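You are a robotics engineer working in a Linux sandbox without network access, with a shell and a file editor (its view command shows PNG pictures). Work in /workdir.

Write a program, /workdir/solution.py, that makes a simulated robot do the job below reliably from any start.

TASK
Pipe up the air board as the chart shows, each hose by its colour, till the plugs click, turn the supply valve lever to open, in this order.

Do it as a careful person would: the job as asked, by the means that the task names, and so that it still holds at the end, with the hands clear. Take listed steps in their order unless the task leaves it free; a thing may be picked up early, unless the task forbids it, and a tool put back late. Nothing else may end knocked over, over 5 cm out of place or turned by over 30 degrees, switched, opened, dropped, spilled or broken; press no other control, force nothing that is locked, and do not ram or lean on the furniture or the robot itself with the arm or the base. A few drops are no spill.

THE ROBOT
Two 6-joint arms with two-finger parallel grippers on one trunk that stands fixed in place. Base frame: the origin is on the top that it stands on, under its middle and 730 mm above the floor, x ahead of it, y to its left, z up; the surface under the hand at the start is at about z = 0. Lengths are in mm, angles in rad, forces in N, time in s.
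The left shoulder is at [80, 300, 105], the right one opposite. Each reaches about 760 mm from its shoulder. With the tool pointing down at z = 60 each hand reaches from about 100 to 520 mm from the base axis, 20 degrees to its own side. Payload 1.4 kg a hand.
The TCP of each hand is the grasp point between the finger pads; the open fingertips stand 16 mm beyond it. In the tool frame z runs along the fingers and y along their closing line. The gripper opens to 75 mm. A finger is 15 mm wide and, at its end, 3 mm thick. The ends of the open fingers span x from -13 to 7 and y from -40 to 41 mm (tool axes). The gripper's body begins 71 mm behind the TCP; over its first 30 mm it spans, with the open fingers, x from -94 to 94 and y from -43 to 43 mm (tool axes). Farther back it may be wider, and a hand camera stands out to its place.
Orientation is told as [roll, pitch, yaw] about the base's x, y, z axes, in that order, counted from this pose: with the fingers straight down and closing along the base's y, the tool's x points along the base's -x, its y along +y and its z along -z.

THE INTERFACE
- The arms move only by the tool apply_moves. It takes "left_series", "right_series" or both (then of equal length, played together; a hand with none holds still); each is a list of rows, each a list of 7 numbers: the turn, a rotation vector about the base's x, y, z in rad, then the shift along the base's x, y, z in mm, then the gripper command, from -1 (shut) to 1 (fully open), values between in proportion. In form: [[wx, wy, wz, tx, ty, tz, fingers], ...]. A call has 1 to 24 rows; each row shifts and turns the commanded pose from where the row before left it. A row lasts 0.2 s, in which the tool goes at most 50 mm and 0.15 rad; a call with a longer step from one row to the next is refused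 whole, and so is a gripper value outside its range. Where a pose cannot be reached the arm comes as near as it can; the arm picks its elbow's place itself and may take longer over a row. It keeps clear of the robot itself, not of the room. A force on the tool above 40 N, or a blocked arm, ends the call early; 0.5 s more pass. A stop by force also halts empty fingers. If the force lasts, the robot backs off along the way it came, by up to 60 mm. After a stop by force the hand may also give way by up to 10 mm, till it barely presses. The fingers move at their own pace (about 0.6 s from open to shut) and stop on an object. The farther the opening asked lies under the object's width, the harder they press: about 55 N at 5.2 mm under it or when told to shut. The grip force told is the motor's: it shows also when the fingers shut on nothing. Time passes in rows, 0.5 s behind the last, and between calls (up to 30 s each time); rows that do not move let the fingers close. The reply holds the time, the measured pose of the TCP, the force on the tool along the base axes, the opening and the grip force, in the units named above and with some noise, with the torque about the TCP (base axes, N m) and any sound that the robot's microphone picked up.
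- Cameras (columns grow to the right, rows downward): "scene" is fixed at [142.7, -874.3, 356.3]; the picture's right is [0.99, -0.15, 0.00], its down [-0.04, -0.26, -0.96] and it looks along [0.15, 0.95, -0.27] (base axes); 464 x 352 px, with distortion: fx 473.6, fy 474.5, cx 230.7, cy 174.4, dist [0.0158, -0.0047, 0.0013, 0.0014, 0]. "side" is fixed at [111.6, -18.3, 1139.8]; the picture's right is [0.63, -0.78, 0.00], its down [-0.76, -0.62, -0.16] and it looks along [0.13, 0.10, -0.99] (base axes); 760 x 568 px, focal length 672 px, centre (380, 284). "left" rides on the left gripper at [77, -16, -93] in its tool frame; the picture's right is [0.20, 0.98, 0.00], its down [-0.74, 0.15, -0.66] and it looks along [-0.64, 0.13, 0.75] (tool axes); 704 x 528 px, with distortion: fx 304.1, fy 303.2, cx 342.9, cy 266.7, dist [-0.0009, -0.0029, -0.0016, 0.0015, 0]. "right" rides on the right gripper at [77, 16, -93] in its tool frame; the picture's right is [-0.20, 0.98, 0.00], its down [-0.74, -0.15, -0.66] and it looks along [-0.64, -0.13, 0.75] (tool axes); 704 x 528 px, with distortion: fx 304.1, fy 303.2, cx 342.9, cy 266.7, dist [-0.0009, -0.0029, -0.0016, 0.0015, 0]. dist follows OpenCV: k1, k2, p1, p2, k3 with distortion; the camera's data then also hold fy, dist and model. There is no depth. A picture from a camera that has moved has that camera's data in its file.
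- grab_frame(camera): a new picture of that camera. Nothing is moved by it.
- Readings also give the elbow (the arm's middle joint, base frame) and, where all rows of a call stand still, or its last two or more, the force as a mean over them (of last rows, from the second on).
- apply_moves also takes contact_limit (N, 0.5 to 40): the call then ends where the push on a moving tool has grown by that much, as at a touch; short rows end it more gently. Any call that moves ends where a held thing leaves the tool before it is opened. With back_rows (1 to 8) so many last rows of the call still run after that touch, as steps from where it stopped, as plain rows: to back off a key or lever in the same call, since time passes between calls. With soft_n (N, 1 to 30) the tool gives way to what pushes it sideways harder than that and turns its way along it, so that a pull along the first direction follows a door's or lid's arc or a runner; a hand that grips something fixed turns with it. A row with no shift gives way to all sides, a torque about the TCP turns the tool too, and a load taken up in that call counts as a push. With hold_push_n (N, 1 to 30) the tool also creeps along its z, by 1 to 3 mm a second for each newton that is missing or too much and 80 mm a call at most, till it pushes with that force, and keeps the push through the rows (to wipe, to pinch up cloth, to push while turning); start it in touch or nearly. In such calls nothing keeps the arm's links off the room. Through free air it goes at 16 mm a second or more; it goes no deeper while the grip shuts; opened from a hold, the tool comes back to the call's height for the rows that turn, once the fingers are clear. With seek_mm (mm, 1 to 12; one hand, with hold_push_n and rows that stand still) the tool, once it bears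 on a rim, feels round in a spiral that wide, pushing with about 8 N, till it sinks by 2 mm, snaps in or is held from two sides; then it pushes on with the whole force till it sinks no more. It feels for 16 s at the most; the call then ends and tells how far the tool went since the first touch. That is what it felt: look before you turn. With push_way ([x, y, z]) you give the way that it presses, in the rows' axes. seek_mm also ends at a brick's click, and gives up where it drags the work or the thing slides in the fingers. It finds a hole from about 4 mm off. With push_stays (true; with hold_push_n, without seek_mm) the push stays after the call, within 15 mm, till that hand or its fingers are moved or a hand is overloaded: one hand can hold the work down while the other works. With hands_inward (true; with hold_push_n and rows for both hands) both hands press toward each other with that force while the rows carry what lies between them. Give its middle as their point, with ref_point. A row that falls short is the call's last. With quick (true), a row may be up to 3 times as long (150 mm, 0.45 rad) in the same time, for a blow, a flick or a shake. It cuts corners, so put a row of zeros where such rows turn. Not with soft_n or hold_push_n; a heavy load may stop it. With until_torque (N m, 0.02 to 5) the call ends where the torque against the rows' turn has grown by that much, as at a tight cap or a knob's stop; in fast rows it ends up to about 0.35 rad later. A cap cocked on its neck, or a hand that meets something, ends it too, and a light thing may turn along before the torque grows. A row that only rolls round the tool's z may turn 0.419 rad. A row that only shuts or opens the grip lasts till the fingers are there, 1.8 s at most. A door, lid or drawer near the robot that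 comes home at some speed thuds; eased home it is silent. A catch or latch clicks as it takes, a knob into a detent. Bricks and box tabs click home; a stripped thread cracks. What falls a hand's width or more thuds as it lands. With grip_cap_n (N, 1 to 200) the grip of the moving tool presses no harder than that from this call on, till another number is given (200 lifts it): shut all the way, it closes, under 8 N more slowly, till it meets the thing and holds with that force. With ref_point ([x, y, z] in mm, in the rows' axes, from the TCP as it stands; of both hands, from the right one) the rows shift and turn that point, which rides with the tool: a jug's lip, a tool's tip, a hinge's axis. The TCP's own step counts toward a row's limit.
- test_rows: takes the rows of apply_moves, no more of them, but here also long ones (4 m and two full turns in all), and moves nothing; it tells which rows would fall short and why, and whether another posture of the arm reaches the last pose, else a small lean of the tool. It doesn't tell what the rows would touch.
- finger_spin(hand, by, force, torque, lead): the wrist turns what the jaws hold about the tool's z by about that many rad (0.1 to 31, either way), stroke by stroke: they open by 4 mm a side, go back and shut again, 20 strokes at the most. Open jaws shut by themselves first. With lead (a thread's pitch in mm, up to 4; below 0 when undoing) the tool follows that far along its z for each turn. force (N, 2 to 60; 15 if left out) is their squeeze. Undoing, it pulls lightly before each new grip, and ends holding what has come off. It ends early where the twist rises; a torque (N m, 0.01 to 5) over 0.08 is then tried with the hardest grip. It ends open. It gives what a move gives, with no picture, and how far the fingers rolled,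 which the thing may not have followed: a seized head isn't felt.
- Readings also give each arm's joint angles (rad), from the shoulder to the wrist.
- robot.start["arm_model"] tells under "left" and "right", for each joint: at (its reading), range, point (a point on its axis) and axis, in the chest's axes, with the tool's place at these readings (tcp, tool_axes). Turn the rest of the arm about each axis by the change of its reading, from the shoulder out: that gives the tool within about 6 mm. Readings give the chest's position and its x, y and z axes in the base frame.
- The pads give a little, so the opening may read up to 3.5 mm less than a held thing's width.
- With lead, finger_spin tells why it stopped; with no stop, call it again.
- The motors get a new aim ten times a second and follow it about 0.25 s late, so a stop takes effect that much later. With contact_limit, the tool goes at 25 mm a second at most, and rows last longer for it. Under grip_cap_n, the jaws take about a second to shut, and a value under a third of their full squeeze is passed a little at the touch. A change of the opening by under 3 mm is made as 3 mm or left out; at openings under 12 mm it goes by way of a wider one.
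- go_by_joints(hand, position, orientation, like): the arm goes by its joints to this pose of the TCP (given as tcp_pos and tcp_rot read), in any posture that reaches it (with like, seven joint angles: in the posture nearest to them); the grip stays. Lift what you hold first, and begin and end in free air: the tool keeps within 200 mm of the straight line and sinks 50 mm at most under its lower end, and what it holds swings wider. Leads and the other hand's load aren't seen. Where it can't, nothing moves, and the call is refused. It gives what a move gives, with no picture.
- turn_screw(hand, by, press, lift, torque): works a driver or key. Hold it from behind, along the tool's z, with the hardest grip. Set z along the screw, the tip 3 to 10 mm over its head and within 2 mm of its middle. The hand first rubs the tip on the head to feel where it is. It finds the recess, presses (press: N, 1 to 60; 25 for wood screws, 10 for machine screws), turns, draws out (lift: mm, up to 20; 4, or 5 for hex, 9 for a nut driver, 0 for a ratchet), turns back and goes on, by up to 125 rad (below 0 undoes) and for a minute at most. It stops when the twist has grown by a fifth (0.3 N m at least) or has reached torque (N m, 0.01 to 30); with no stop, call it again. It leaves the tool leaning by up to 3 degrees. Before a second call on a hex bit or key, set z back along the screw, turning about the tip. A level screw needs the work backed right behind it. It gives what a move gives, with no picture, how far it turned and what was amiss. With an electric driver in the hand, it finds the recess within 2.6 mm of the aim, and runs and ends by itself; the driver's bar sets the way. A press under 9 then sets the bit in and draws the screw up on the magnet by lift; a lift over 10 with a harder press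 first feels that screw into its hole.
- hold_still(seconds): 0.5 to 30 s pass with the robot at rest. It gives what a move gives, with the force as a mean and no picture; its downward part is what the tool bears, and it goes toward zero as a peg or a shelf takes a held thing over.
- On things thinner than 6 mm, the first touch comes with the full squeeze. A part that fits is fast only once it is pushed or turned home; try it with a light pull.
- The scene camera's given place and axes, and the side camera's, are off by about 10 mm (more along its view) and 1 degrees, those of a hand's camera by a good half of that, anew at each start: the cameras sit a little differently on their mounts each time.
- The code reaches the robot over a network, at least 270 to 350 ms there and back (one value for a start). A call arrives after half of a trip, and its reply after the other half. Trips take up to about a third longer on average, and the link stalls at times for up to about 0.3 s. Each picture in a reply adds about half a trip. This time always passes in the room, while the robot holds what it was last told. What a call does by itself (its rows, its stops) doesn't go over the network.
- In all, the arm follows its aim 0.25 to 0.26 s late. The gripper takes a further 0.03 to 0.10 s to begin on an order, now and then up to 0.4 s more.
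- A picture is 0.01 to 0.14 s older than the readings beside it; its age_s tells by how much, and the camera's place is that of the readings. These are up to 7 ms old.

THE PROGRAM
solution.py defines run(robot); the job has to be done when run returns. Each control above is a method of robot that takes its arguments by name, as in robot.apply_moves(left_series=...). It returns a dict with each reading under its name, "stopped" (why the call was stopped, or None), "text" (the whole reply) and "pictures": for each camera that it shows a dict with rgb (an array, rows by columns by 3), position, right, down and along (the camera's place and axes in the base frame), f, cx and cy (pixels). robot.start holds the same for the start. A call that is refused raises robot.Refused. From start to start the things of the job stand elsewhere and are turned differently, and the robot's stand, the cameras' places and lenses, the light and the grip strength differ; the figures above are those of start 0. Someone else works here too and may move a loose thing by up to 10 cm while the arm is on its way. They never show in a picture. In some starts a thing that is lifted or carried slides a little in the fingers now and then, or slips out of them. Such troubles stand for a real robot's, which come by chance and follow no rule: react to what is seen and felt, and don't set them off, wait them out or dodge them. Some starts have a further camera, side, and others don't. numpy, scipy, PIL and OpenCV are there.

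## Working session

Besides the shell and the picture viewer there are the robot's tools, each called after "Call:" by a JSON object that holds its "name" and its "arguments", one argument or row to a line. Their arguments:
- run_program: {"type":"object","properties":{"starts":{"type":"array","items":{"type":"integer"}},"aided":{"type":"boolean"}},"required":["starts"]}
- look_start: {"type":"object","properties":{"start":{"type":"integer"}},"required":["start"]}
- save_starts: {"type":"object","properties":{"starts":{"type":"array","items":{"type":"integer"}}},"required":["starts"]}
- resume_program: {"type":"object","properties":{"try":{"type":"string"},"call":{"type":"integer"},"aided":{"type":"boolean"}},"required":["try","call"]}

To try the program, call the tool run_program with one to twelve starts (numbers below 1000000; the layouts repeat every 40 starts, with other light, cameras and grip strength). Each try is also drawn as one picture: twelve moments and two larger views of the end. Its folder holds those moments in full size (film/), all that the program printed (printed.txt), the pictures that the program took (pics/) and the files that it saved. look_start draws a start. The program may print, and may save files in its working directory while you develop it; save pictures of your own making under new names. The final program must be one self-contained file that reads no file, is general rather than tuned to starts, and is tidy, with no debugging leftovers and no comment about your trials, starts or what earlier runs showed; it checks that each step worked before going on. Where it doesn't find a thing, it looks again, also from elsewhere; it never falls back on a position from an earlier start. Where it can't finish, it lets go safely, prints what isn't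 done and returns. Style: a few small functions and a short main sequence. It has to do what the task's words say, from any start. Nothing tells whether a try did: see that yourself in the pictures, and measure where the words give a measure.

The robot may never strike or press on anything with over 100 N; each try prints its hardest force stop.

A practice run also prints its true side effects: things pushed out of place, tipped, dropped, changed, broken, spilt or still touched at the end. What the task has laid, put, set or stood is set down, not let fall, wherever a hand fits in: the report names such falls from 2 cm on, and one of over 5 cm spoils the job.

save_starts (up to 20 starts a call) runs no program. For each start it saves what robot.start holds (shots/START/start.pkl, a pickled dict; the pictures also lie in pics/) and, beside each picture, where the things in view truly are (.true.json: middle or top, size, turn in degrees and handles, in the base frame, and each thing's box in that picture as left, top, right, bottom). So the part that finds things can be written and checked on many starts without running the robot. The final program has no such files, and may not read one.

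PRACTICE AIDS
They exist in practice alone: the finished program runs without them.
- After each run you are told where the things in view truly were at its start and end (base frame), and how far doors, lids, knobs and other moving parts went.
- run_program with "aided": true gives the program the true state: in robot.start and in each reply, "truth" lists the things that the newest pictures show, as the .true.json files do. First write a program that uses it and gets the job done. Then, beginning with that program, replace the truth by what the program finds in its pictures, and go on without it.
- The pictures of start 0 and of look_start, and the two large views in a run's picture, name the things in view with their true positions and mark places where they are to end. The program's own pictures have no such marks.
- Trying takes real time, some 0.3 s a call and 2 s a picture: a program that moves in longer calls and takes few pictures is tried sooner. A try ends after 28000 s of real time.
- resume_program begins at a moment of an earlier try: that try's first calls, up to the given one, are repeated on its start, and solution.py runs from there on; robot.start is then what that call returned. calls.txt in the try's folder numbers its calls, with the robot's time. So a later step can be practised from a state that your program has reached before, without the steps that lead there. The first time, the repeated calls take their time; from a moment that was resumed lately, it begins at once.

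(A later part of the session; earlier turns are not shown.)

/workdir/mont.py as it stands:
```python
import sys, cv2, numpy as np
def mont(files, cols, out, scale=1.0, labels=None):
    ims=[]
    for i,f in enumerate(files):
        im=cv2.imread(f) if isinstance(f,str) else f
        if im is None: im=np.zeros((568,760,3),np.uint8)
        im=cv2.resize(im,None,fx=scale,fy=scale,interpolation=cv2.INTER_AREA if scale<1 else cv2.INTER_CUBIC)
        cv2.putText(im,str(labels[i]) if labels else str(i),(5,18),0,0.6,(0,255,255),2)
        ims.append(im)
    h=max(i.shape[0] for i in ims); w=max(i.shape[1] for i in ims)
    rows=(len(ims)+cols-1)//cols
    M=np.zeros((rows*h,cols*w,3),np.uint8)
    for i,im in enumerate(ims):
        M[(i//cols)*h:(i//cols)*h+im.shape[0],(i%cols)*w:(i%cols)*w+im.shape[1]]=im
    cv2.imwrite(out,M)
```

```bash
cd /workdir && cat solution.py && cat dev.py && cat m.py && cat runs/006_start0/printed.txt | cut -c1-260
```

```text
import sys; sys.path.insert(0,'/workdir')
from dev import *
def run(robot):
    org=np.array([428,130,0.])
    a=Arm(robot,'left',org)
    vs=[]
    for p in ([-160,200,110],[-150,120,100]):
        a.move(np.array(p,float),tool_axes(0,-0.1,0)); vs.append(a.shoot())
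    a.calibrate(vs); print(a.camera_place)
    v=a.look(True); st(a,'wide'); show(v,'wide')
    way=np.array([np.cos(.105),np.sin(.105),0]); c=np.array([374,265,6.5])-org-4*way
    R=tool_axes(0,-0.3,.105)
    a.opening=32
    a.move(c+[0,0,45],R); v=a.look(); st(a,'above')
    S=np.diag([.01,.01,4,1000,1000,10])
    c,way,q=fit_plug(v,c,way,S,(6,4,3,2,2)); print(c,way,q); show(v,'above',[(c,way)])
    a.move(c+[0,0,12],R,pace=15); v=a.look(); st(a,'near')
    c,way,q=fit_plug(v,c,way,S,(6,4,3,2,2)); print(c,way,q); show(v,'near',[(c,way)])
    a.move(c+[0,0,-4],R,pace=6); v=a.look(); st(a,'down'); show(v,'down',[(c,way)])
    for k in range(2):
        a.send([[0,0,0,0,0,-2]],contact_limit=4); v=a.look(); st(a,'down')
    a.opening=0; a.send([np.zeros(6)]*3); v=a.look(); st(a,'shut')
    c,way,q=fit_plug(v,c,way,S,(6,4,3,2,2)); print(c,way,q); show(v,'shut',[(c,way)])
    hc,hw=a.axes.T@(c-a.tip),a.axes.T@way; print('in hand',hc,hw)
    def inhand(tag):
        v=a.look(); st(a,tag)
        T=np.kron(np.eye(2),a.axes); S=T@np.diag([.1,1,.1,10,30,30])@T.T
        c,way,q=fit_plug(v,a.tip+a.axes@hc,a.axes@hw,S,(5,3,2,2)); print('    hand',a.axes.T@(c-a.tip),a.axes.T@way,round(q,2),'stem tip',c+way*STEM_END,'way',way); show(v,tag,[(c,way)])
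        return c,way
    a.move(a.tip+[-10,0,45]); inhand('lift')
    port=np.array([0,170,45.])
    def servo(goal,tol=0.5):
        for k in range(8):
            c,way=inhand('pre'); e=goal-(c+way*STEM_END)
            if np.abs(e[1:]).max()<tol and abs(e[0])<2 and k: break
            sw=np.cross(way,X) if k<2 else np.zeros(3); R=turn(sw)@a.axes
            a.move(goal-R@(hc+hw*STEM_END),R,pace=15)
    servo(port-5*X)
    for k in range(16):
        a.send([[0,0,0,2,0,0]]); inhand('push')
        if a.read('contact_force')[0]<-30 or a.reply['stopped']: break
    a.opening=25; a.send([np.zeros(6)]*3); inhand('open')
    a.move(a.tip+[-20,0,40]); v=a.look(); show(v,'after')
import core, cv2, pickle, numpy as np
from core import *
np.set_printoptions(precision=2,suppress=True,linewidth=200)
N=[0]
def show(view,tag,plugs=(),board=True):
    im=cv2.resize(view.rgb[:,:,::-1],None,fx=2,fy=2,interpolation=cv2.INTER_CUBIC)
    cs,_=cv2.findContours(cv2.resize(view.clear,None,fx=2,fy=2),cv2.RETR_LIST,cv2.CHAIN_APPROX_SIMPLE); cv2.drawContours(im,cs,-1,(255,128,0),1)
    for E in ([core.BOARD] if board else [])+[core.plug_edges(c,w,view.place) for c,w in plugs]:
        d,_,f,s=view.find_edges(E,2)
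        for p,a,b,e in zip(view.project(E.point)*2+.5,f,s,d):
            if b>0: cv2.circle(im,(int(p[0]*4),int(p[1]*4)),5,(0,255,0) if a>0 and abs(e)<1 else (0,0,255),-1,cv2.LINE_AA,2)
    N[0]+=1; cv2.imwrite(f'd{N[0]:03d}_{tag}.jpg',im)
def st(a,tag=''):
    r=a.reply
    extra=[l for l in r['text'].split('\n') if not l.startswith(('left_','right_','time','chest','left joints','right joints'))]
    print(tag,'t',r['time'],'tip',a.tip,'rpy',np.degrees(Rotation.from_matrix(a.axes@tool_axes().T).as_euler('xyz')),'err',a.error_shift,np.degrees(turn_of(a.error_turn)),'F',r.get(a.name+'_mean force',a.read('contact_force')),'w',a.read('width'),a.read('finger_force'),[e[:150] for e in extra] or '')
import sys,glob
from mont import *
# usage: m.py run cols scale crop ids...
run=glob.glob(f'runs/{int(sys.argv[1]):03d}_*')[0]; cols=int(sys.argv[2]); sc=float(sys.argv[3]); crop=sys.argv[4]
fs=[glob.glob(f'{run}/d{int(i):03d}_*')[0] for i in sys.argv[5:]]
ims=[cv2.imread(f) for f in fs]
if crop=='c': ims=[i[200:760,400:1000] for i in ims]
elif crop=='t': ims=[i[:760] for i in ims]
mont(ims,cols,'v/a.png',sc,[f.split('/')[-1][1:-4] for f in fs])
[  69.31  -13.54 -108.1 ]
wide t 4.3 tip [-153.61  119.27  101.29] rpy [-0.8  -6.07 -0.23] err [0. 0. 0.] [0. 0. 0.] F [0.  0.9 0.4] w 75.1 0.0 
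above t 7.7 tip [-56.23 132.63  52.93] rpy [ -0.11 -17.42   5.5 ] err [0. 0. 0.] [0. 0. 0.] F [-1.4 -0.1  1. ] w 32.3 0.0 
[-56.35 136.42   6.51] [0.99 0.12 0.  ] 0.5980392156862745
near t 10.0 tip [-54.54 136.31  19.97] rpy [  0.23 -17.82   6.42] err [0. 0. 0.] [0. 0. 0.] F [-0.1 -0.1  1.8] w 32.3 0.1 
[-53.48 136.63   6.63] [0.99 0.12 0.01] 0.9184782608695654
down t 12.5 tip [-54.11 134.9    0.84] rpy [ -0.26 -17.1    6.09] err [-1.2  -2.53 -0.97] [-0.58  0.03 -0.5 ] F [-0.1 -0.2  2.9] w 32.3 0.1 
down t 14.4 tip [-54.22 134.97   0.63] rpy [ -0.36 -17.14   6.09] err [-1.31 -2.35 -1.08] [-0.67 -0.02 -0.53] F [ 0.8 -0.7  4.2] w 32.3 0.1 
down t 16.1 tip [-54.59 135.08   0.66] rpy [ -0.4  -17.08   6.13] err [-1.67 -2.24 -0.96] [-0.72  0.03 -0.5 ] F [-0.6 -0.9  5.8] w 32.3 0.0 
shut t 18.7 tip [-54.44 135.47   0.56] rpy [ -0.39 -17.15   6.16] err [-1.76 -2.14 -1.06] [-0.66  0.08 -0.46] F [0.05, -0.91, 5.25] w 11.9 54.7 
[-54.93 135.92   6.63] [0.99 0.12 0.01] 0.849624060150376
in hand [-1.37  0.46 -5.93] [-0.96  0.02  0.29]
lift t 21.0 tip [-68.37 136.12  31.67] rpy [ -0.04 -15.95   5.92] err [-1.76 -2.14 -1.06] [-0.66  0.08 -0.46] F [-0.1 -0.4 -1.3] w 11.9 55.0 
    hand [-1.28  0.23 -5.61] [-0.95  0.01  0.31] 0.85 stem tip [-41.39 139.38  36.41] way [ 0.99  0.11 -0.04]
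pre t 21.0 tip [-68.37 136.12  31.67] rpy [ -0.04 -15.95   5.92] err [-1.76 -2.14 -1.06] [-0.66  0.08 -0.46] F [-0.1 -0.4 -1.3] w 11.9 55.0 
    hand [-1.23  0.35 -5.71] [-0.95  0.02  0.31] 0.85 stem tip [-41.5  139.67  36.51] way [ 0.99  0.12 -0.04]
pre t 24.3 tip [-32.91 169.75  43.66] rpy [ -0.01 -18.31  -0.24] err [-1.76 -2.14 -1.06] [-0.66  0.08 -0.46] F [-3.  -0.4 -0.9] w 11.9 55.4 
    hand [-0.91  0.43 -5.96] [-0.95  0.02  0.32] 0.85 stem tip [ -6.42 170.58  49.43] way [ 1.    0.01 -0.01]
pre t 26.2 tip [-27.84 169.83  42.95] rpy [ -0.18 -19.35  -1.03] err [-1.76 -2.14 -1.06] [-0.66  0.08 -0.46] F [0.2 0.1 1.4] w 11.9 54.7 
    hand [-1.16  0.39 -5.81] [-0.95  0.02  0.31] 0.85 stem tip [ -1.17 170.14  49.43] way [ 1.   -0.    0.02]
pre t 28.3 tip [-32.28 169.83  35.1 ] rpy [ -0.18 -18.84  -1.03] err [-1.76 -2.14 -1.06] [-0.66  0.08 -0.46] F [ 1.1 -0.5  0.9] w 11.9 54.9 
    hand [-1.47  0.06 -5.45] [-0.95  0.    0.3 ] 0.85 stem tip [ -5.16 169.46  41.27] way [ 1.   -0.02  0.02]
pre t 30.3 tip [-32.28 169.43  35.2 ] rpy [ -0.18 -18.84  -1.03] err [-1.76 -2.14 -1.06] [-0.66  0.08 -0.46] F [-0.6 -1.2 -1.8] w 11.9 54.7 
    hand [-1.35  0.44 -5.76] [-0.95  0.02  0.3 ] 0.85 stem tip [ -5.36 169.82  41.68] way [ 1.   -0.    0.02]
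pre t 32.4 tip [-32.94 169.43  35.38] rpy [ -0.18 -18.61  -1.04] err [-1.76 -2.14 -1.06] [-0.66  0.08 -0.46] F [-1.4 -0.5 -1.1] w 11.9 54.9 
    hand [-1.16  0.26 -5.7 ] [-0.95  0.01  0.31] 0.77 stem tip [ -6.15 169.5   41.27] way [ 1.   -0.01  0.  ]
pre t 34.4 tip [-32.34 169.92  38.08] rpy [ -0.18 -18.61  -1.15] err [-1.76 -2.14 -1.06] [-0.66  0.08 -0.46] F [-2.1 -0.5 -2.5] w 11.9 55.2 
    hand [-0.79  0.26 -5.9 ] [-0.94  0.01  0.33] 0.92 stem tip [ -5.97 170.    43.66] way [ 1.   -0.01 -0.01]
pre t 36.4 tip [-32.14 169.62  38.28] rpy [ -0.18 -18.61  -1.15] err [-1.76 -2.14 -1.06] [-0.66  0.08 -0.46] F [-2.1 -0.3 -2.1] w 11.9 55.5 
    hand [-1.12  0.44 -5.8 ] [-0.95  0.02  0.31] 0.85 stem tip [ -5.41 170.03  44.38] way [ 1.   -0.    0.01]
push t 39.5 tip [-30.06 169.42  39.71] rpy [ -0.18 -18.89  -1.15] err [-1.76 -2.14 -1.06] [-0.66  0.08 -0.46] F [-3.5 -0.1 -1.7] w 11.9 54.6 
    hand [-1.12  0.09 -5.6 ] [-0.95  0.01  0.32] 0.85 stem tip [ -3.32 169.13  45.57] way [ 1.   -0.02  0.01]
push t 41.5 tip [-27.83 169.14  40.62] rpy [ -0.13 -19.01  -1.15] err [-1.76 -2.14 -1.06] [-0.66  0.08 -0.46] F [-2.6 -0.5 -1.3] w 11.9 55.0 
    hand [-1.02  0.45 -5.99] [-0.95  0.02  0.31] 0.92 stem tip [ -1.31 169.52  46.96] way [ 1.   -0.    0.01]
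push t 43.2 tip [-25.54 169.82  40.51] rpy [ -0.18 -18.95  -1.15] err [-1.76 -2.14 -1.06] [-0.66  0.08 -0.46] F [-5.  -0.5 -1.8] w 11.9 55.0 
    hand [-1.41  0.08 -5.61] [-0.95  0.    0.3 ] 0.77 stem tip [  1.45 169.47  47.04] way [ 1.   -0.02  0.03]
push t 45.0 tip [-24.44 169.52  40.31] rpy [ -0.18 -18.95  -1.15] err [-1.76 -2.14 -1.06] [-0.66  0.08 -0.46] F [-4.4 -0.2 -1.8] w 11.9 55.3 
    hand [-1.15  0.14 -5.47] [-0.95  0.01  0.32] 0.85 stem tip [  2.37 169.32  46.04] way [ 1.   -0.01  0.01]
push t 46.7 tip [-22.04 169.44  39.81] rpy [ -0.13 -18.95  -1.15] err [-1.76 -2.14 -1.06] [-0.66  0.08 -0.46] F [-3.1  0.1 -1.8] w 11.9 54.9 
    hand [-1.39  0.08 -5.43] [-0.95  0.    0.3 ] 0.85 stem tip [  5.   169.09  46.02] way [ 1.   -0.02  0.02]
push t 48.5 tip [-21.55 169.62  39.58] rpy [ -0.18 -18.55  -1.15] err [-1.76 -2.14 -1.06] [-0.66  0.08 -0.46] F [-3.3  0.4 -1.4] w 11.9 55.1 
    hand [-0.99  0.36 -5.75] [-0.95  0.02  0.32] 0.77 stem tip [  5.07 169.89  45.26] way [ 1. -0. -0.]
push t 50.3 tip [-20.61 169.39  39.06] rpy [ -0.29 -18.32  -1.16] err [-1.76 -2.14 -1.06] [-0.66  0.08 -0.46] F [-6.  -0.7 -1.9] w 11.9 55.1 
    hand [-1.15  0.18 -5.59] [-0.95  0.01  0.32] 0.92 stem tip [  6.22 169.28  44.7 ] way [ 1.   -0.01 -0.  ]
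push t 52.3 tip [-20.56 169.29  39.24] rpy [ -0.29 -18.15  -1.21] err [-1.76 -2.14 -1.06] [-0.66  0.08 -0.46] F [-3.7 -0.4 -1.6] w 11.9 54.6 
    hand [-1.29  0.23 -5.67] [-0.95  0.01  0.3 ] 0.85 stem tip [  6.4  169.24  45.26] way [ 1.   -0.01  0.01]
push t 54.2 tip [-20.46 169.09  39.31] rpy [ -0.29 -17.75  -1.22] err [-1.76 -2.14 -1.06] [-0.66  0.08 -0.46] F [-4.2 -0.8 -1.4] w 11.9 54.8 
    hand [-1.21  0.39 -5.74] [-0.95  0.01  0.31] 0.85 stem tip [  6.45 169.24  45.  ] way [ 1.   -0.01 -0.01]
push t 55.9 tip [-20.27 169.49  39.37] rpy [ -0.29 -17.35  -1.28] err [-1.76 -2.14 -1.06] [-0.66  0.08 -0.46] F [-5.8 -0.1 -0.6] w 11.9 55.0 
    hand [-1.39  0.14 -5.38] [-0.95  0.    0.3 ] 0.77 stem tip [  6.95 169.13  44.74] way [ 1.   -0.02 -0.01]
push t 57.6 tip [-19.83 169.49  39.45] rpy [ -0.29 -17.12  -1.23] err [-1.76 -2.14 -1.06] [-0.66  0.08 -0.46] F [-5.   0.9 -0.2] w 11.9 55.5 
    hand [-1.74  0.2  -5.71] [-0.96  0.    0.28] 0.77 stem tip [  7.65 169.23  45.87] way [ 1.   -0.02  0.02]
push t 59.5 tip [-19.84 169.6   39.32] rpy [ -0.29 -16.72  -1.23] err [-1.76 -2.14 -1.06] [-0.66  0.08 -0.46] F [-4.8 -0.2 -0.7] w 11.9 55.2 
    hand [-1.07  0.38 -5.83] [-0.95  0.02  0.31] 0.85 stem tip [  7.01 169.81  44.44] way [ 1.   -0.01 -0.03]
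push t 61.2 tip [-19.62 169.79  39.4 ] rpy [ -0.29 -16.43  -1.29] err [-1.76 -2.14 -1.06] [-0.66  0.08 -0.46] F [-5.9 -0.1 -0.1] w 11.9 55.2 
    hand [-1.11  0.38 -5.84] [-0.95  0.02  0.31] 0.85 stem tip [  7.29 170.01  44.51] way [ 1.   -0.01 -0.03]
push t 62.9 tip [-19.65 169.8   39.46] rpy [ -0.29 -15.92  -1.24] err [-1.76 -2.14 -1.06] [-0.66  0.08 -0.46] F [-6.  -0.4  0.7] w 11.9 55.3 
    hand [-1.02  0.46 -5.88] [-0.95  0.02  0.31] 0.92 stem tip [  7.2  170.19  44.23] way [ 1.   -0.   -0.04]
push t 64.8 tip [-19.46 169.57  39.93] rpy [ -0.4  -15.51  -1.25] err [-1.76 -2.14 -1.06] [-0.66  0.08 -0.46] F [-7.   0.   0.3] w 11.9 54.7 
    hand [-0.96  0.46 -5.78] [-0.95  0.02  0.32] 0.85 stem tip [  7.39 169.92  44.3 ] way [ 1.   -0.01 -0.05]
push t 66.5 tip [-19.37 169.67  40.  ] rpy [ -0.4  -15.11  -1.25] err [-1.76 -2.14 -1.06] [-0.66  0.08 -0.46] F [-7.4  0.6  1.1] w 11.9 55.0 
    hand [-1.44  0.29 -5.71] [-0.96  0.01  0.29] 0.85 stem tip [  8.02 169.62  44.93] way [ 1.   -0.01 -0.03]
open t 68.9 tip [ -5.49 168.98  40.8 ] rpy [ -0.29 -17.64  -1.34] err [-1.76 -2.14 -1.06] [-0.66  0.08 -0.46] F [-4.07, -0.02, -0.51] w 25.2 0.0 
    hand [-1.3   0.48 -6.09] [-0.94  0.07  0.33] 0.33 stem tip [ 21.37 170.78  46.25] way [ 1.    0.05 -0.03]
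```

View /workdir/start0/pics/000_side.png

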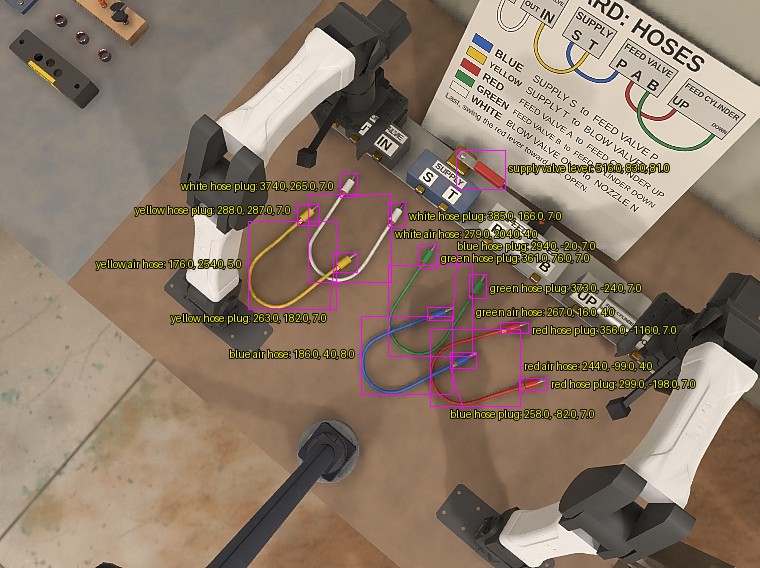

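View /workdir/start0/pics/000_left.png

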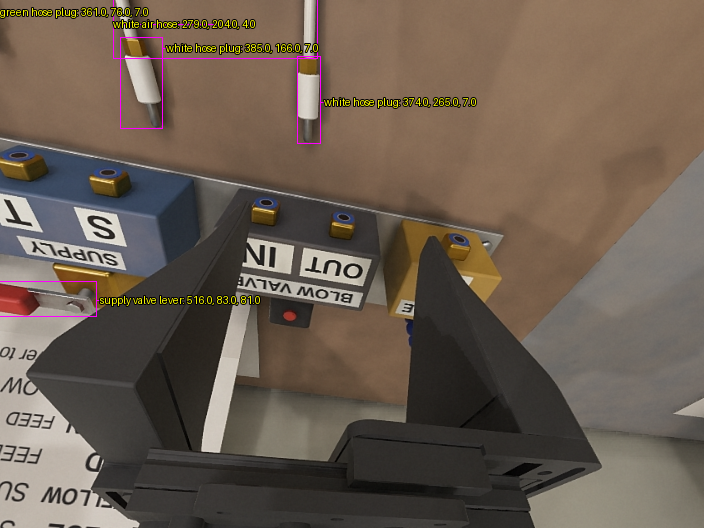

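```bash
cd /workdir && ls runs/006_start0 && cat runs/006_start0/calls.txt | cut -c1-200 | head -80; cat mont.py
```

```text
calls.txt
d001_wide.jpg
d002_above.jpg
d003_near.jpg
d004_down.jpg
d005_shut.jpg
d006_lift.jpg
d007_pre.jpg
d008_pre.jpg
d009_pre.jpg
d010_pre.jpg
d011_pre.jpg
d012_pre.jpg
d013_pre.jpg
d014_pre.jpg
d015_push.jpg
d016_push.jpg
d017_push.jpg
d018_push.jpg
d019_push.jpg
d020_push.jpg
d021_push.jpg
d022_push.jpg
d023_push.jpg
d024_push.jpg
d025_push.jpg
d026_push.jpg
d027_push.jpg
d028_push.jpg
d029_push.jpg
d030_push.jpg
d031_open.jpg
d032_after.jpg
film
film.png
pics
printed.txt
solution.py
1 2.0 s apply_moves
2 2.4 s grab_frame
3 4.3 s apply_moves
4 4.7 s grab_frame
5 5.4 s grab_frame
6 7.7 s apply_moves
7 8.1 s grab_frame
8 10.0 s apply_moves
9 10.4 s grab_frame
10 12.5 s apply_moves
11 12.9 s grab_frame
12 14.4 s apply_moves
13 14.8 s grab_frame
14 16.1 s apply_moves
15 16.5 s grab_frame
16 18.7 s apply_moves
17 19.2 s grab_frame
18 21.0 s apply_moves
19 21.4 s grab_frame
20 22.1 s grab_frame
21 24.3 s apply_moves
22 24.6 s grab_frame
23 26.2 s apply_moves
24 26.6 s grab_frame
25 28.3 s apply_moves
26 28.7 s grab_frame
27 30.3 s apply_moves
28 30.7 s grab_frame
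29 32.4 s apply_moves
30 32.7 s grab_frame
31 34.4 s apply_moves
32 34.8 s grab_frame
33 36.4 s apply_moves
34 36.8 s grab_frame
35 38.4 s apply_moves
36 39.5 s apply_moves
37 40.0 s grab_frame
38 41.5 s apply_moves
39 41.9 s grab_frame
40 43.2 s apply_moves
41 43.6 s grab_frame
42 45.0 s apply_moves
43 45.3 s grab_frame
44 46.7 s apply_moves
45 47.1 s grab_frame
46 48.5 s apply_moves
47 48.9 s grab_frame
48 50.3 s apply_moves
49 50.8 s grab_frame
50 52.3 s apply_moves
51 52.7 s grab_frame
52 54.2 s apply_moves
53 54.6 s grab_frame
54 55.9 s apply_moves
55 56.3 s grab_frame
56 57.6 s apply_moves
57 58.1 s grab_frame
58 59.5 s apply_moves
59 59.9 s grab_frame
60 61.2 s apply_moves
61 61.6 s grab_frame
62 62.9 s apply_moves
63 63.3 s grab_frame
64 64.8 s apply_moves
65 65.2 s grab_frame
66 66.5 s apply_moves
67 66.9 s grab_frame
68 68.9 s apply_moves
69 69.4 s grab_frame
70 71.1 s apply_moves
71 71.6 s grab_frame
import sys, cv2, numpy as np
def mont(files, cols, out, scale=1.0, labels=None):
    ims=[]
    for i,f in enumerate(files):
        im=cv2.imread(f) if isinstance(f,str) else f
        if im is None: im=np.zeros((568,760,3),np.uint8)
        im=cv2.resize(im,None,fx=scale,fy=scale,interpolation=cv2.INTER_AREA if scale<1 else cv2.INTER_CUBIC)
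        cv2.putText(im,str(labels[i]) if labels else str(i),(5,18),0,0.6,(0,255,255),2)
        ims.append(im)
    h=max(i.shape[0] for i in ims); w=max(i.shape[1] for i in ims)
    rows=(len(ims)+cols-1)//cols
    M=np.zeros((rows*h,cols*w,3),np.uint8)
    for i,im in enumerate(ims):
        M[(i//cols)*h:(i//cols)*h+im.shape[0],(i%cols)*w:(i%cols)*w+im.shape[1]]=im
    cv2.imwrite(out,M)
```

```bash
cd /workdir && python m.py 6 2 0.5 x 1 2 4 6 14 30 && echo ok
```

```text
ok
```

View /workdir/v/a.png

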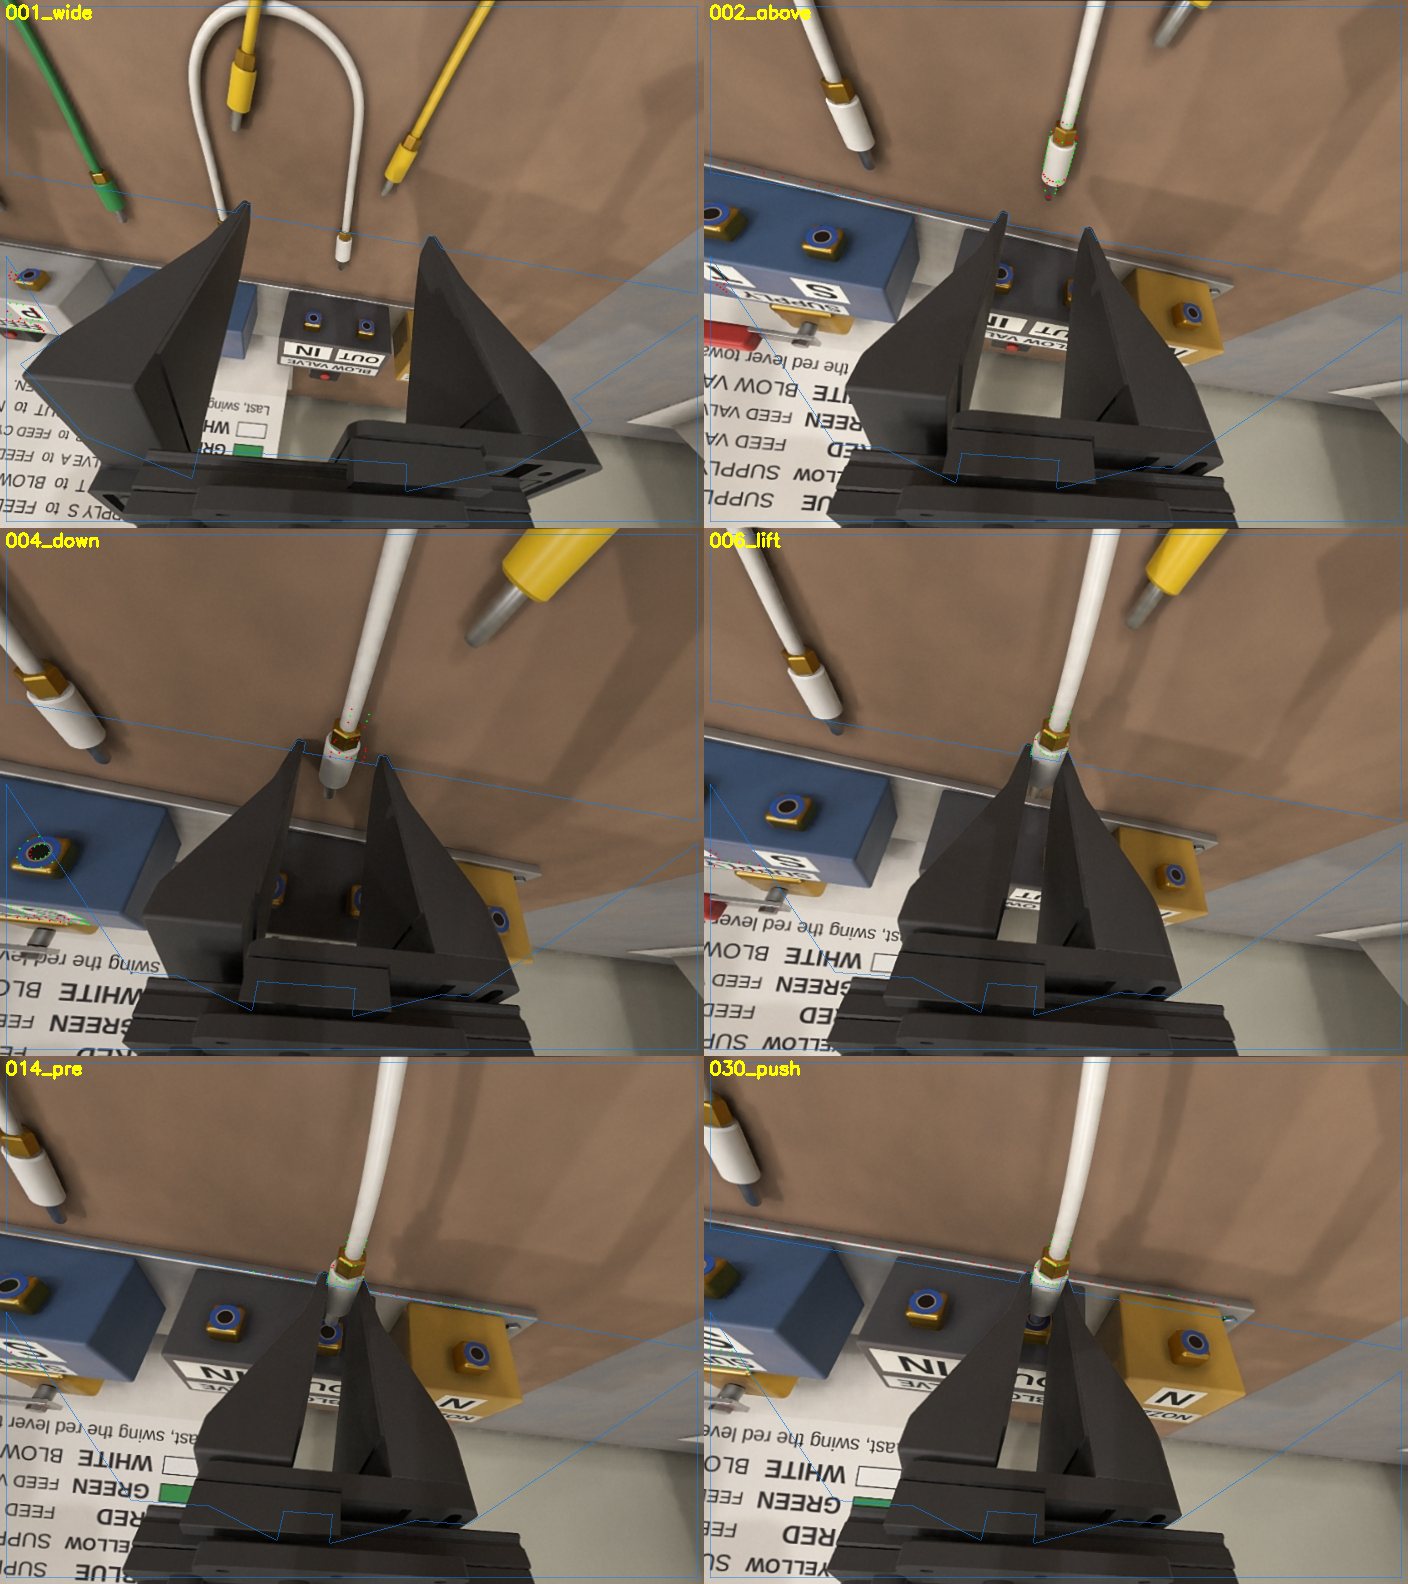

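```bash
cd /workdir && python -c "
import pickle,numpy as np
s=pickle.load(open('shots/0/start.pkl','rb'))
print(s.keys())
import json
m=s['arm_model']
for k in m:
    print(k)
    v=m[k]
    if isinstance(v,dict):
        for kk in v:
            if isinstance(v[kk],list) and isinstance(v[kk][0],dict):
                for j in v[kk]: print('   ',j)
            else: print('  ',kk,v[kk])
    else: print(v)
print(s['text'])
"; cat stats.py; ls shots/0 shots/0/pics; cat shots/0/pics/*side.true.json | head -c 1500
```

```text
dict_keys(['stopped', 'text', 'time', 'left_tcp_pos', 'left_tcp_rot', 'left_contact_force', 'left_torque', 'left_width', 'left_finger_force', 'left_joint angles', 'left_elbow', 'right_tcp_pos', 'right_tcp_rot', 'right_contact_force', 'right_torque', 'right_width', 'right_finger_force', 'right_joint angles', 'right_elbow', 'chest position', 'chest axes', 'pictures', 'arm_model'])
left
   at [0.0089, 0.44628, 0.0, 1.28299, 1.42855, 1.5612, 0.01065]
   range [[-2.58309, 3.01942], [-1.53589, 2.05949], [0.0, 0.0], [0.03491, 3.05433], [-1.53589, 1.53589], [0.03491, 3.10669], [-2.05949, 2.05949]]
   point [[60.0, 300.0, -40.9], [80.0, 299.8, 0.0], [80.0, 299.8, 0.0], [193.9, 298.8, 238.2], [445.3, 296.5, 258.8], [483.6, 296.2, 184.1], [443.5, 296.2, 149.5]]
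   axis [[0.0, 0.0, -1.0], [0.009, 1.0, 0.0], [0.0, 0.0, 0.0], [0.009, 1.0, 0.0], [0.009, 1.0, 0.0], [0.9998, -0.009, -0.0163], [0.0164, 0.0095, 0.9998]]
   slides [False, False, False, False, False, False, False]
   tcp [397.4, 294.9, 19.2]
   tool_axes [[-0.9999, -0.0016, 0.0164], [-0.0018, 1.0, -0.0094], [-0.0164, -0.0095, -0.9998]]
right
   at [0.00838, 0.46426, 0.0, 1.25437, 1.45124, 1.56347, 0.00314]
   range [[-2.58309, 3.01942], [-1.53589, 2.05949], [0.0, 0.0], [0.03491, 3.05433], [-1.53589, 1.53589], [0.03491, 3.10669], [-2.05949, 2.05949]]
   point [[60.0, -300.0, -40.9], [80.0, -299.8, 0.0], [80.0, -299.8, 0.0], [198.2, -298.8, 236.1], [449.4, -296.7, 259.3], [486.8, -296.4, 184.3], [446.3, -296.5, 150.1]]
   axis [[0.0, 0.0, 1.0], [-0.0083, 1.0, 0.0], [0.0, 0.0, 0.0], [-0.0083, 1.0, 0.0], [-0.0083, 1.0, 0.0], [-0.9996, -0.0083, 0.0283], [-0.0283, 0.0071, -0.9996]]
   slides [False, False, False, False, False, False, False]
   tcp [398.6, -295.8, 20.4]
   tool_axes [[-0.9996, -0.0052, 0.0283], [-0.005, 1.0, 0.0072], [-0.0283, 0.0071, -0.9996]]
time: 0.0
left_tcp_pos: [397.3, 294.9, 124.2]
left_tcp_rot: [-0.008, 0.016, 0.002]
left_contact_force: [-0.4, -0.1, 0.0]
left_torque: [0.0, -0.02, 0.02]
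left_width: 75.1
left_finger_force: 0.1
left_joint angles: [0.009, 0.447, 0.0, 1.283, 1.429, 1.56, 0.01]
left_elbow: [193.8, 299.0, 343.1]
right_tcp_pos: [398.7, -295.9, 125.5]
right_tcp_rot: [0.007, 0.028, 0.005]
right_contact_force: [0.8, -0.5, 0.7]
right_torque: [-0.01, 0.01, -0.02]
right_width: 75.1
right_finger_force: 0.1
right_joint angles: [0.009, 0.464, 0.0, 1.255, 1.45, 1.564, 0.003]
right_elbow: [198.0, -299.0, 341.0]
chest position: [0.0, 0.1, 105.1]
chest axes: [[1.0, 0.0, 0.0], [0.0, 1.0, 0.0], [0.0, 0.0, 1.0]]
import json,pickle,numpy as np
for i in range(40):
    T={}
    for c in ['side','scene','left','right']:
        for t in json.load(open(f'shots/{i}/pics/000_{c}.true.json'))['things']:
            T[(t['name'],tuple(t['centre']))]=t
    s=''
    for (n,c),t in sorted(T.items()):
        if 'lever' in n: s=f"piv{t['pivot']} h{t['handles']} "+s
        elif 'plug' in n: s+=f"{n[0]}({c[0]:.0f},{c[1]:.0f},{c[2]:.0f};{t.get('yaw',0)+90:.0f}) "
        elif 'hose' not in n: s+=n+str(c)
    print(i,s)
shots/0:
pics
start.pkl

shots/0/pics:
000_left.json
000_left.png
000_left.true.json
000_right.json
000_right.png
000_right.true.json
000_scene.json
000_scene.png
000_scene.true.json
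000_side.json
000_side.png
000_side.true.json
{"time_s": 0.0, "things": [{"name": "yellow air hose", "centre": [176.0, 254.0, 5.0], "corners": [[241.0, 187.0, 9.0], [265.0, 290.0, 7.0], [140.0, 297.0, 3.0], [123.0, 229.0, 4.0]], "top_z": 9.0, "box": [248, 221, 336, 309]}, {"name": "yellow hose plug", "centre": [288.0, 287.0, 7.0], "size": [13.0, 13.0, 47.0], "yaw": -98.0, "tilt": 90, "foot_top_z": [0.0, 13.0], "box": [297, 204, 319, 225]}, {"name": "yellow hose plug", "centre": [263.0, 182.0, 7.0], "size": [13.0, 13.0, 47.0], "yaw": -103.0, "tilt": 86, "foot_top_z": [-1.0, 15.0], "box": [333, 252, 357, 272]}, {"name": "white air hose", "centre": [279.0, 204.0, 4.0], "corners": [[238.0, 164.0, 3.0], [363.0, 163.0, 7.0], [352.0, 263.0, 7.0], [230.0, 234.0, 3.0]], "top_z": 7.0, "box": [308, 194, 391, 282]}, {"name": "white hose plug", "centre": [374.0, 265.0, 7.0], "size": [13.0, 13.0, 47.0], "yaw": -84.0, "tilt": 90, "foot_top_z": [0.0, 13.0], "box": [340, 173, 357, 197]}, {"name": "white hose plug", "centre": [385.0, 166.0, 7.0], "size": [13.0, 13.0, 47.0], "yaw": -83.0, "tilt": 90, "foot_top_z": [0.0, 13.0], "box": [388, 202, 405, 226]}, {"name": "green air hose", "centre": [267.0, 16.0, 4.0], "corners": [[225.0, -25.0, 3.0], [351.0, -26.0, 7.0], [339.0, 74.0, 7.0], [217.0, 46.0, 3.0]], "top_z": 7.0, "box": [388, 265, 472, 356]}, {"name": "green hose plug", "centre": [361.0, 76.0, 7.0], "size": [13.0, 13.0, 47.0], "yaw": -85.0, "tilt": 90, "foot_top_z": [0.0, 13.0], "box": [419, 244, 437, 268]}, {"name": "green hose plug
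```

```bash
cd /workdir && python stats.py | cut -c1-330 | sed 's/\.0//g'
```

```text
0 piv[516, 130, 78] h[[516, 72, 83]] b(258,-82,7;-25) b(294,-2,7;-30) g(361,76,7;5) g(373,-24,7;6) r(299,-198,7;-35) r(356,-116,7;-35) w(374,265,7;6) w(385,166,7;7) y(263,182,7;-13) y(288,287,7;-8) 
1 piv[516, 130, 78] h[[516, 72, 83]] b(374,-16,7;3) b(380,-116,7;3) g(326,18,7;-23) g(361,90,7;-32) r(268,-231,7;3) r(273,-331,7;3) w(296,82,7;3) w(309,167,7;-4) y(296,424,7;10) y(314,326,7;10) 
2 piv[516, 130, 78] h[[516, 72, 83]] b(318,47,7;10) b(335,-51,7;10) g(359,104,7;-18) g(390,200,7;-18) r(261,-214,7;37) r(321,-294,7;37) w(283,180,7;-15) w(317,270,7;-15) y(311,442,7;24) y(360,355,7;24) 
3 piv[516, 130, 78] h[[516, 72, 83]] b(312,-141,7;-27) b(357,-51,7;-27) g(341,0,7;-13) g(353,50,7;-36) r(310,-286,7;-26) r(354,-195,7;-26) w(317,247,7;23) w(347,162,7;27) y(277,423,7;22) y(314,330,7;22) 
4 piv[516, 130, 78] h[[516, 72, 83]] b(316,-80,7;4) b(323,-180,7;4) g(355,-18,7;0) g(356,82,7;-1) r(320,-236,7;23) r(359,-328,7;23) w(249,131,7;-27) w(295,220,7;-27) y(370,199,7;-11) y(389,297,7;-11) 
5 piv[516, 130, 78] h[[516, 72, 83]] b(329,-105,7;-22) b(366,-12,7;-22) g(344,110,7;-12) g(366,208,7;-12) r(370,-312,7;-7) r(381,-212,7;-7) w(384,271,7;7) w(396,172,7;7) y(253,308,7;19) y(286,216,7;21) 
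6 piv[516, 230, 78] h[[516, 172, 83]] b(330,-43,7;-3) b(335,57,7;-3) g(361,160,7;-12) g(383,257,7;-12) r(317,-106,7;35) r(374,-188,7;35) w(284,265,7;-19) w(317,359,7;-19) y(237,399,7;-4) y(244,499,7;-4) 
7 piv[516, 80, 78] h[[516, 22, 83]] b(234,9,7;13) b(255,-98,7;9) g(303,-45,7;-19) g(335,49,7;-19) r(353,-386,7;-18) r(384,-291,7;-19) w(315,103,7;-16) w(345,218,7;-8) y(262,271,7;16) y(292,191,7;22) 
8 piv[516, 30, 78] h[[516, -28, 83]] b(324,-152,7;-6) b(334,-52,7;-6) g(355,-4,7;-9) g(371,95,7;-9) r(344,-353,7;-26) r(388,-263,7;-26) w(259,-17,7;-13) w(282,77,7;-13) y(279,233,7;-31) y(330,319,7;-31) 
9 piv[516, 130, 78] h[[516, 72, 83]] b(287,16,7;0) b(295,-66,7;8) g(368,-132,7;-3) g(374,-32,7;-3) r(320,-256,7;10) r(337,-354,7;10) w(344,282,7;14) w(353,150,7;0) y(291,196,7;-43) y(363,306,7;-30) 
10 piv[516, 80, 78] h[[516, 22, 83]] b(319,-108,7;25) b(361,-199,7;25) g(356,21,7;-12) g(376,119,7;-12) r(256,-172,7;22) r(297,-271,7;18) w(254,110,7;19) w(288,15,7;18) y(360,279,7;-17) y(389,374,7;-17) 
11 piv[516, 130, 78] h[[516, 72, 83]] b(357,-144,7;-2) b(361,-44,7;-2) g(345,28,7;-21) g(381,121,7;-21) r(392,-387,7;-2) r(395,-287,7;-2) w(261,131,7;-9) w(282,227,7;-10) y(299,338,7;-19) y(331,433,7;-19) 
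12 piv[516, 180, 78] h[[516, 122, 83]] b(288,10,7;-27) b(334,99,7;-28) g(354,36,7;10) g(371,-62,7;10) r(253,-68,7;17) r(282,-164,7;17) w(343,190,7;-20) w(372,308,7;-9) y(277,356,7;35) y(330,271,7;35) 
13 piv[516, 130, 78] h[[516, 72, 83]] b(344,-170,7;-6) b(355,-98,7;-22) g(328,92,7;43) g(387,24,6;46) r(369,-246,7;5) r(378,-346,7;5) w(382,144,7;-2) w(389,245,7;-3) y(275,192,7;-40) y(350,303,7;-24) 
14 piv[516, 80, 78] h[[516, 22, 83]] b(301,-88,7;-25) b(355,-38,7;-41) g(349,67,7;8) g(357,-57,7;-4) r(259,-338,7;-26) r(303,-249,7;-26) w(371,187,7;2) w(374,87,7;2) y(251,178,7;-20) y(285,272,7;-20) 
15 piv[516, 130, 78] h[[516, 72, 83]] b(326,-20,7;16) b(359,-109,7;17) g(368,-92,7;-12) g(384,1,7;-16) r(380,-302,7;-5) r(390,-203,7;-6) w(259,174,7;19) w(291,80,7;19) y(284,406,7;4) y(290,306,7;4) 
16 piv[516, 130, 78] h[[516, 72, 83]] b(364,-157,7;-19) b(399,-62,7;-20) g(363,-81,7;-2) g(370,-11,7;-15) r(258,-305,7;-19) r(291,-211,7;-19) w(269,156,7;11) w(288,58,7;11) y(276,247,7;-11) y(294,345,7;-11) 
17 piv[516, 130, 78] h[[516, 72, 83]] b(392,-12,7;3) b(397,-112,7;3) g(300,5,7;-7) g(325,101,7;-8) r(272,-95,8;5) r(281,-192,7;7) w(314,246,7;-3) w(322,147,7;-2) y(362,311,7;-13) y(383,408,7;-13) 
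18 piv[516, 180, 78] h[[516, 122, 83]] b(392,50,7;1) b(394,-50,7;1) g(364,227,7;11) g(383,131,7;11) r(371,-290,7;25) w(310,190,7;14) w(334,92,7;14) y(340,502,7;9) y(356,403,7;9) 
19 piv[516, 130, 78] h[[516, 72, 83]] b(293,-167,7;-3) b(295,-70,7;-4) g(347,-112,7;-24) g(388,-20,7;-24) r(315,-258,7;22) r(352,-351,7;22) w(268,124,7;-9) w(285,223,7;-10) y(355,415,7;10) y(374,317,7;11) 
20 piv[516, 130, 78] h[[516, 72, 83]] b(375,-142,7;-7) b(386,-42,7;-8) g(350,-93,7;-14) g(372,-3,7;-16) r(311,-247,7;7) r(324,-346,7;7) w(228,142,7;18) w(259,47,7;18) y(328,379,7;-35) y(386,460,7;-35) 
21 piv[516, 130, 78] h[[516, 72, 83]] b(376,-134,7;-2) b(380,-34,7;-2) g(343,135,7;6) g(354,36,7;6) r(275,-333,7;-6) r(286,-234,7;-6) w(384,330,7;1) w(386,230,7;1) y(266,334,7;6) y(277,235,7;6) 
22 piv[516, 130, 78] h[[516, 72, 83]] b(268,-131,7;-31) b(320,-45,7;-31) g(360,105,7;-18) g(392,200,7;-19) r(312,-271,7;40) r(376,-348,7;40) w(296,260,7;7) w(311,172,7;12) y(352,325,7;-6) y(363,424,7;-6) 
23 piv[516, 130, 78] h[[516, 72, 83]] b(340,-164,7;-21) b(376,-71,7;-21) g(361,25,7;-8) g(379,124,7;-9) r(263,-213,7;33) r(318,-296,7;33) w(321,170,7;0) w(334,84,7;7) y(295,393,7;29) y(344,306,7;29) 
24 piv[516, 130, 78] h[[516, 72, 83]] b(269,58,7;17) b(297,-31,7;20) g(367,-20,7;-2) g(370,80,7;-2) r(394,-210,7;0) r(394,-110,7;0) w(360,150,7;-18) w(391,245,7;-18) y(322,444,7;22) y(359,351,7;22) 
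25 piv[516, 130, 78] h[[516, 72, 83]] b(263,-61,7;28) b(309,-149,7;28) g(322,70,7;13) g(344,-28,7;12) r(252,-215,7;23) r(290,-307,7;23) w(231,53,7;-24) w(274,145,7;-23) y(377,232,7;-5) y(387,331,7;-5) 
26 piv[516, 130, 78] h[[516, 72, 83]] b(349,-44,7;20) b(373,-90,7;43) g(362,8,7;-1) g(369,98,7;-5) r(366,-244,7;-7) r(383,-195,7;-30) w(276,135,7;34) w(323,68,7;43) y(261,219,7;-23) y(300,312,7;-23) 
27 piv[516, 130, 78] h[[516, 72, 83]] b(349,-174,7;-5) b(352,-83,7;-10) g(312,-9,7;-31) g(364,76,7;-31) r(354,-243,7;-7) r(364,-144,7;-7) w(321,202,7;-19) w(354,297,7;-20) y(254,302,7;-20) y(291,398,7;-18) 
28 piv[516, 130, 78] h[[516, 72, 83]] b(317,-76,7;-30) b(369,9,7;-30) g(341,200,7;10) g(359,101,7;10) r(232,-312,7;-36) r(291,-232,7;-37) w(262,131,7;9) w(270,1,7;-5) y(298,328,7;-4) y(304,428,7;-4) 
29 piv[516, 130, 78] h[[516, 72, 83]] b(351,-108,7;-9) b(368,-9,7;-9) g(394,139,7;3) g(399,39,7;1) r(308,-198,7;24) r(349,-289,7;24) w(207,4,8;-43) w(272,196,7;5) y(336,436,7;6) y(347,337,7;6) 
30 piv[516, 130, 78] h[[516, 72, 83]] b(247,68,7;15) b(275,-35,7;11) g(322,125,7;24) g(364,34,7;25) r(376,-288,7;-6) r(388,-188,7;-7) w(338,278,7;20) w(373,184,7;20) y(375,475,7;10) y(392,376,7;10) 
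31 piv[516, 30, 78] h[[516, -28, 83]] b(343,-186,7;23) b(382,-279,7;23) g(379,45,7;10) g(396,-53,7;10) r(345,-328,7;22) r(383,-421,7;22) w(237,-59,7;-25) w(280,32,7;-25) y(241,110,7;-30) y(290,197,7;-30) 
32 piv[516, 130, 78] h[[516, 72, 83]] b(312,-58,7;20) b(349,-145,7;23) g(276,-44,7;-36) g(346,94,7;-11) r(242,-302,7;-39) r(301,-235,7;-44) w(313,160,7;18) w(349,77,7;23) y(245,295,7;20) y(279,201,7;20) 
33 piv[516, 130, 78] h[[516, 72, 83]] b(357,-49,7;20) b(394,-156,7;15) g(312,-120,7;-26) g(353,-5,7;-15) r(292,-329,7;-18) r(323,-234,7;-18) w(322,179,7;-25) w(364,270,7;-25) y(318,341,7;-24) y(359,432,7;-24) 
34 piv[516, 130, 78] h[[516, 72, 83]] b(367,-27,7;12) b(388,-125,7;12) g(379,168,7;5) g(387,68,7;5) r(246,-321,7;-33) r(300,-238,7;-33) w(291,104,7;-30) w(341,226,7;-13) y(246,391,7;32) y(299,307,7;31) 
35 piv[516, 180, 78] h[[516, 122, 83]] b(391,-21,7;1) b(392,-121,7;1) g(310,171,7;15) g(336,74,7;15) r(339,-295,7;-6) r(348,-196,7;-6) w(291,331,7;30) w(339,215,7;18) y(341,252,7;-13) y(365,356,7;-12) 
36 piv[516, 180, 78] h[[516, 122, 83]] b(286,-15,7;36) b(344,-96,7;36) g(284,141,7;35) g(342,59,7;36) r(284,-163,7;15) r(309,-259,7;15) w(369,192,7;-1) w(371,292,7;-1) y(283,453,7;16) y(311,357,7;16) 
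37 piv[516, 30, 78] h[[516, -28, 83]] b(381,-230,7;-8) b(395,-131,7;-8) g(339,78,7;6) g(349,-21,7;6) r(334,-320,7;34) r(390,-402,7;34) w(375,137,7;-8) w(390,236,7;-8) y(224,222,7;26) y(268,132,7;26) 
38 piv[516, 130, 78] h[[516, 72, 83]] b(364,-37,7;6) b(379,-137,7;5) g(352,203,7;1) g(354,103,7;1) r(303,-188,7;-6) r(314,-90,7;-6) w(263,147,7;11) w(285,47,7;10) y(292,296,7;-15) y(319,393,7;-16) 
39 piv[516, 130, 78] h[[516, 72, 83]] b(299,-138,7;-10) b(313,-33,7;-7) g(311,107,7;-6) g(313,9,7;-5) r(349,-219,7;-15) r(375,-122,7;-15) w(310,140,7;-19) w(344,233,7;-19) y(380,212,7;-6) y(387,325,7;2) 
```

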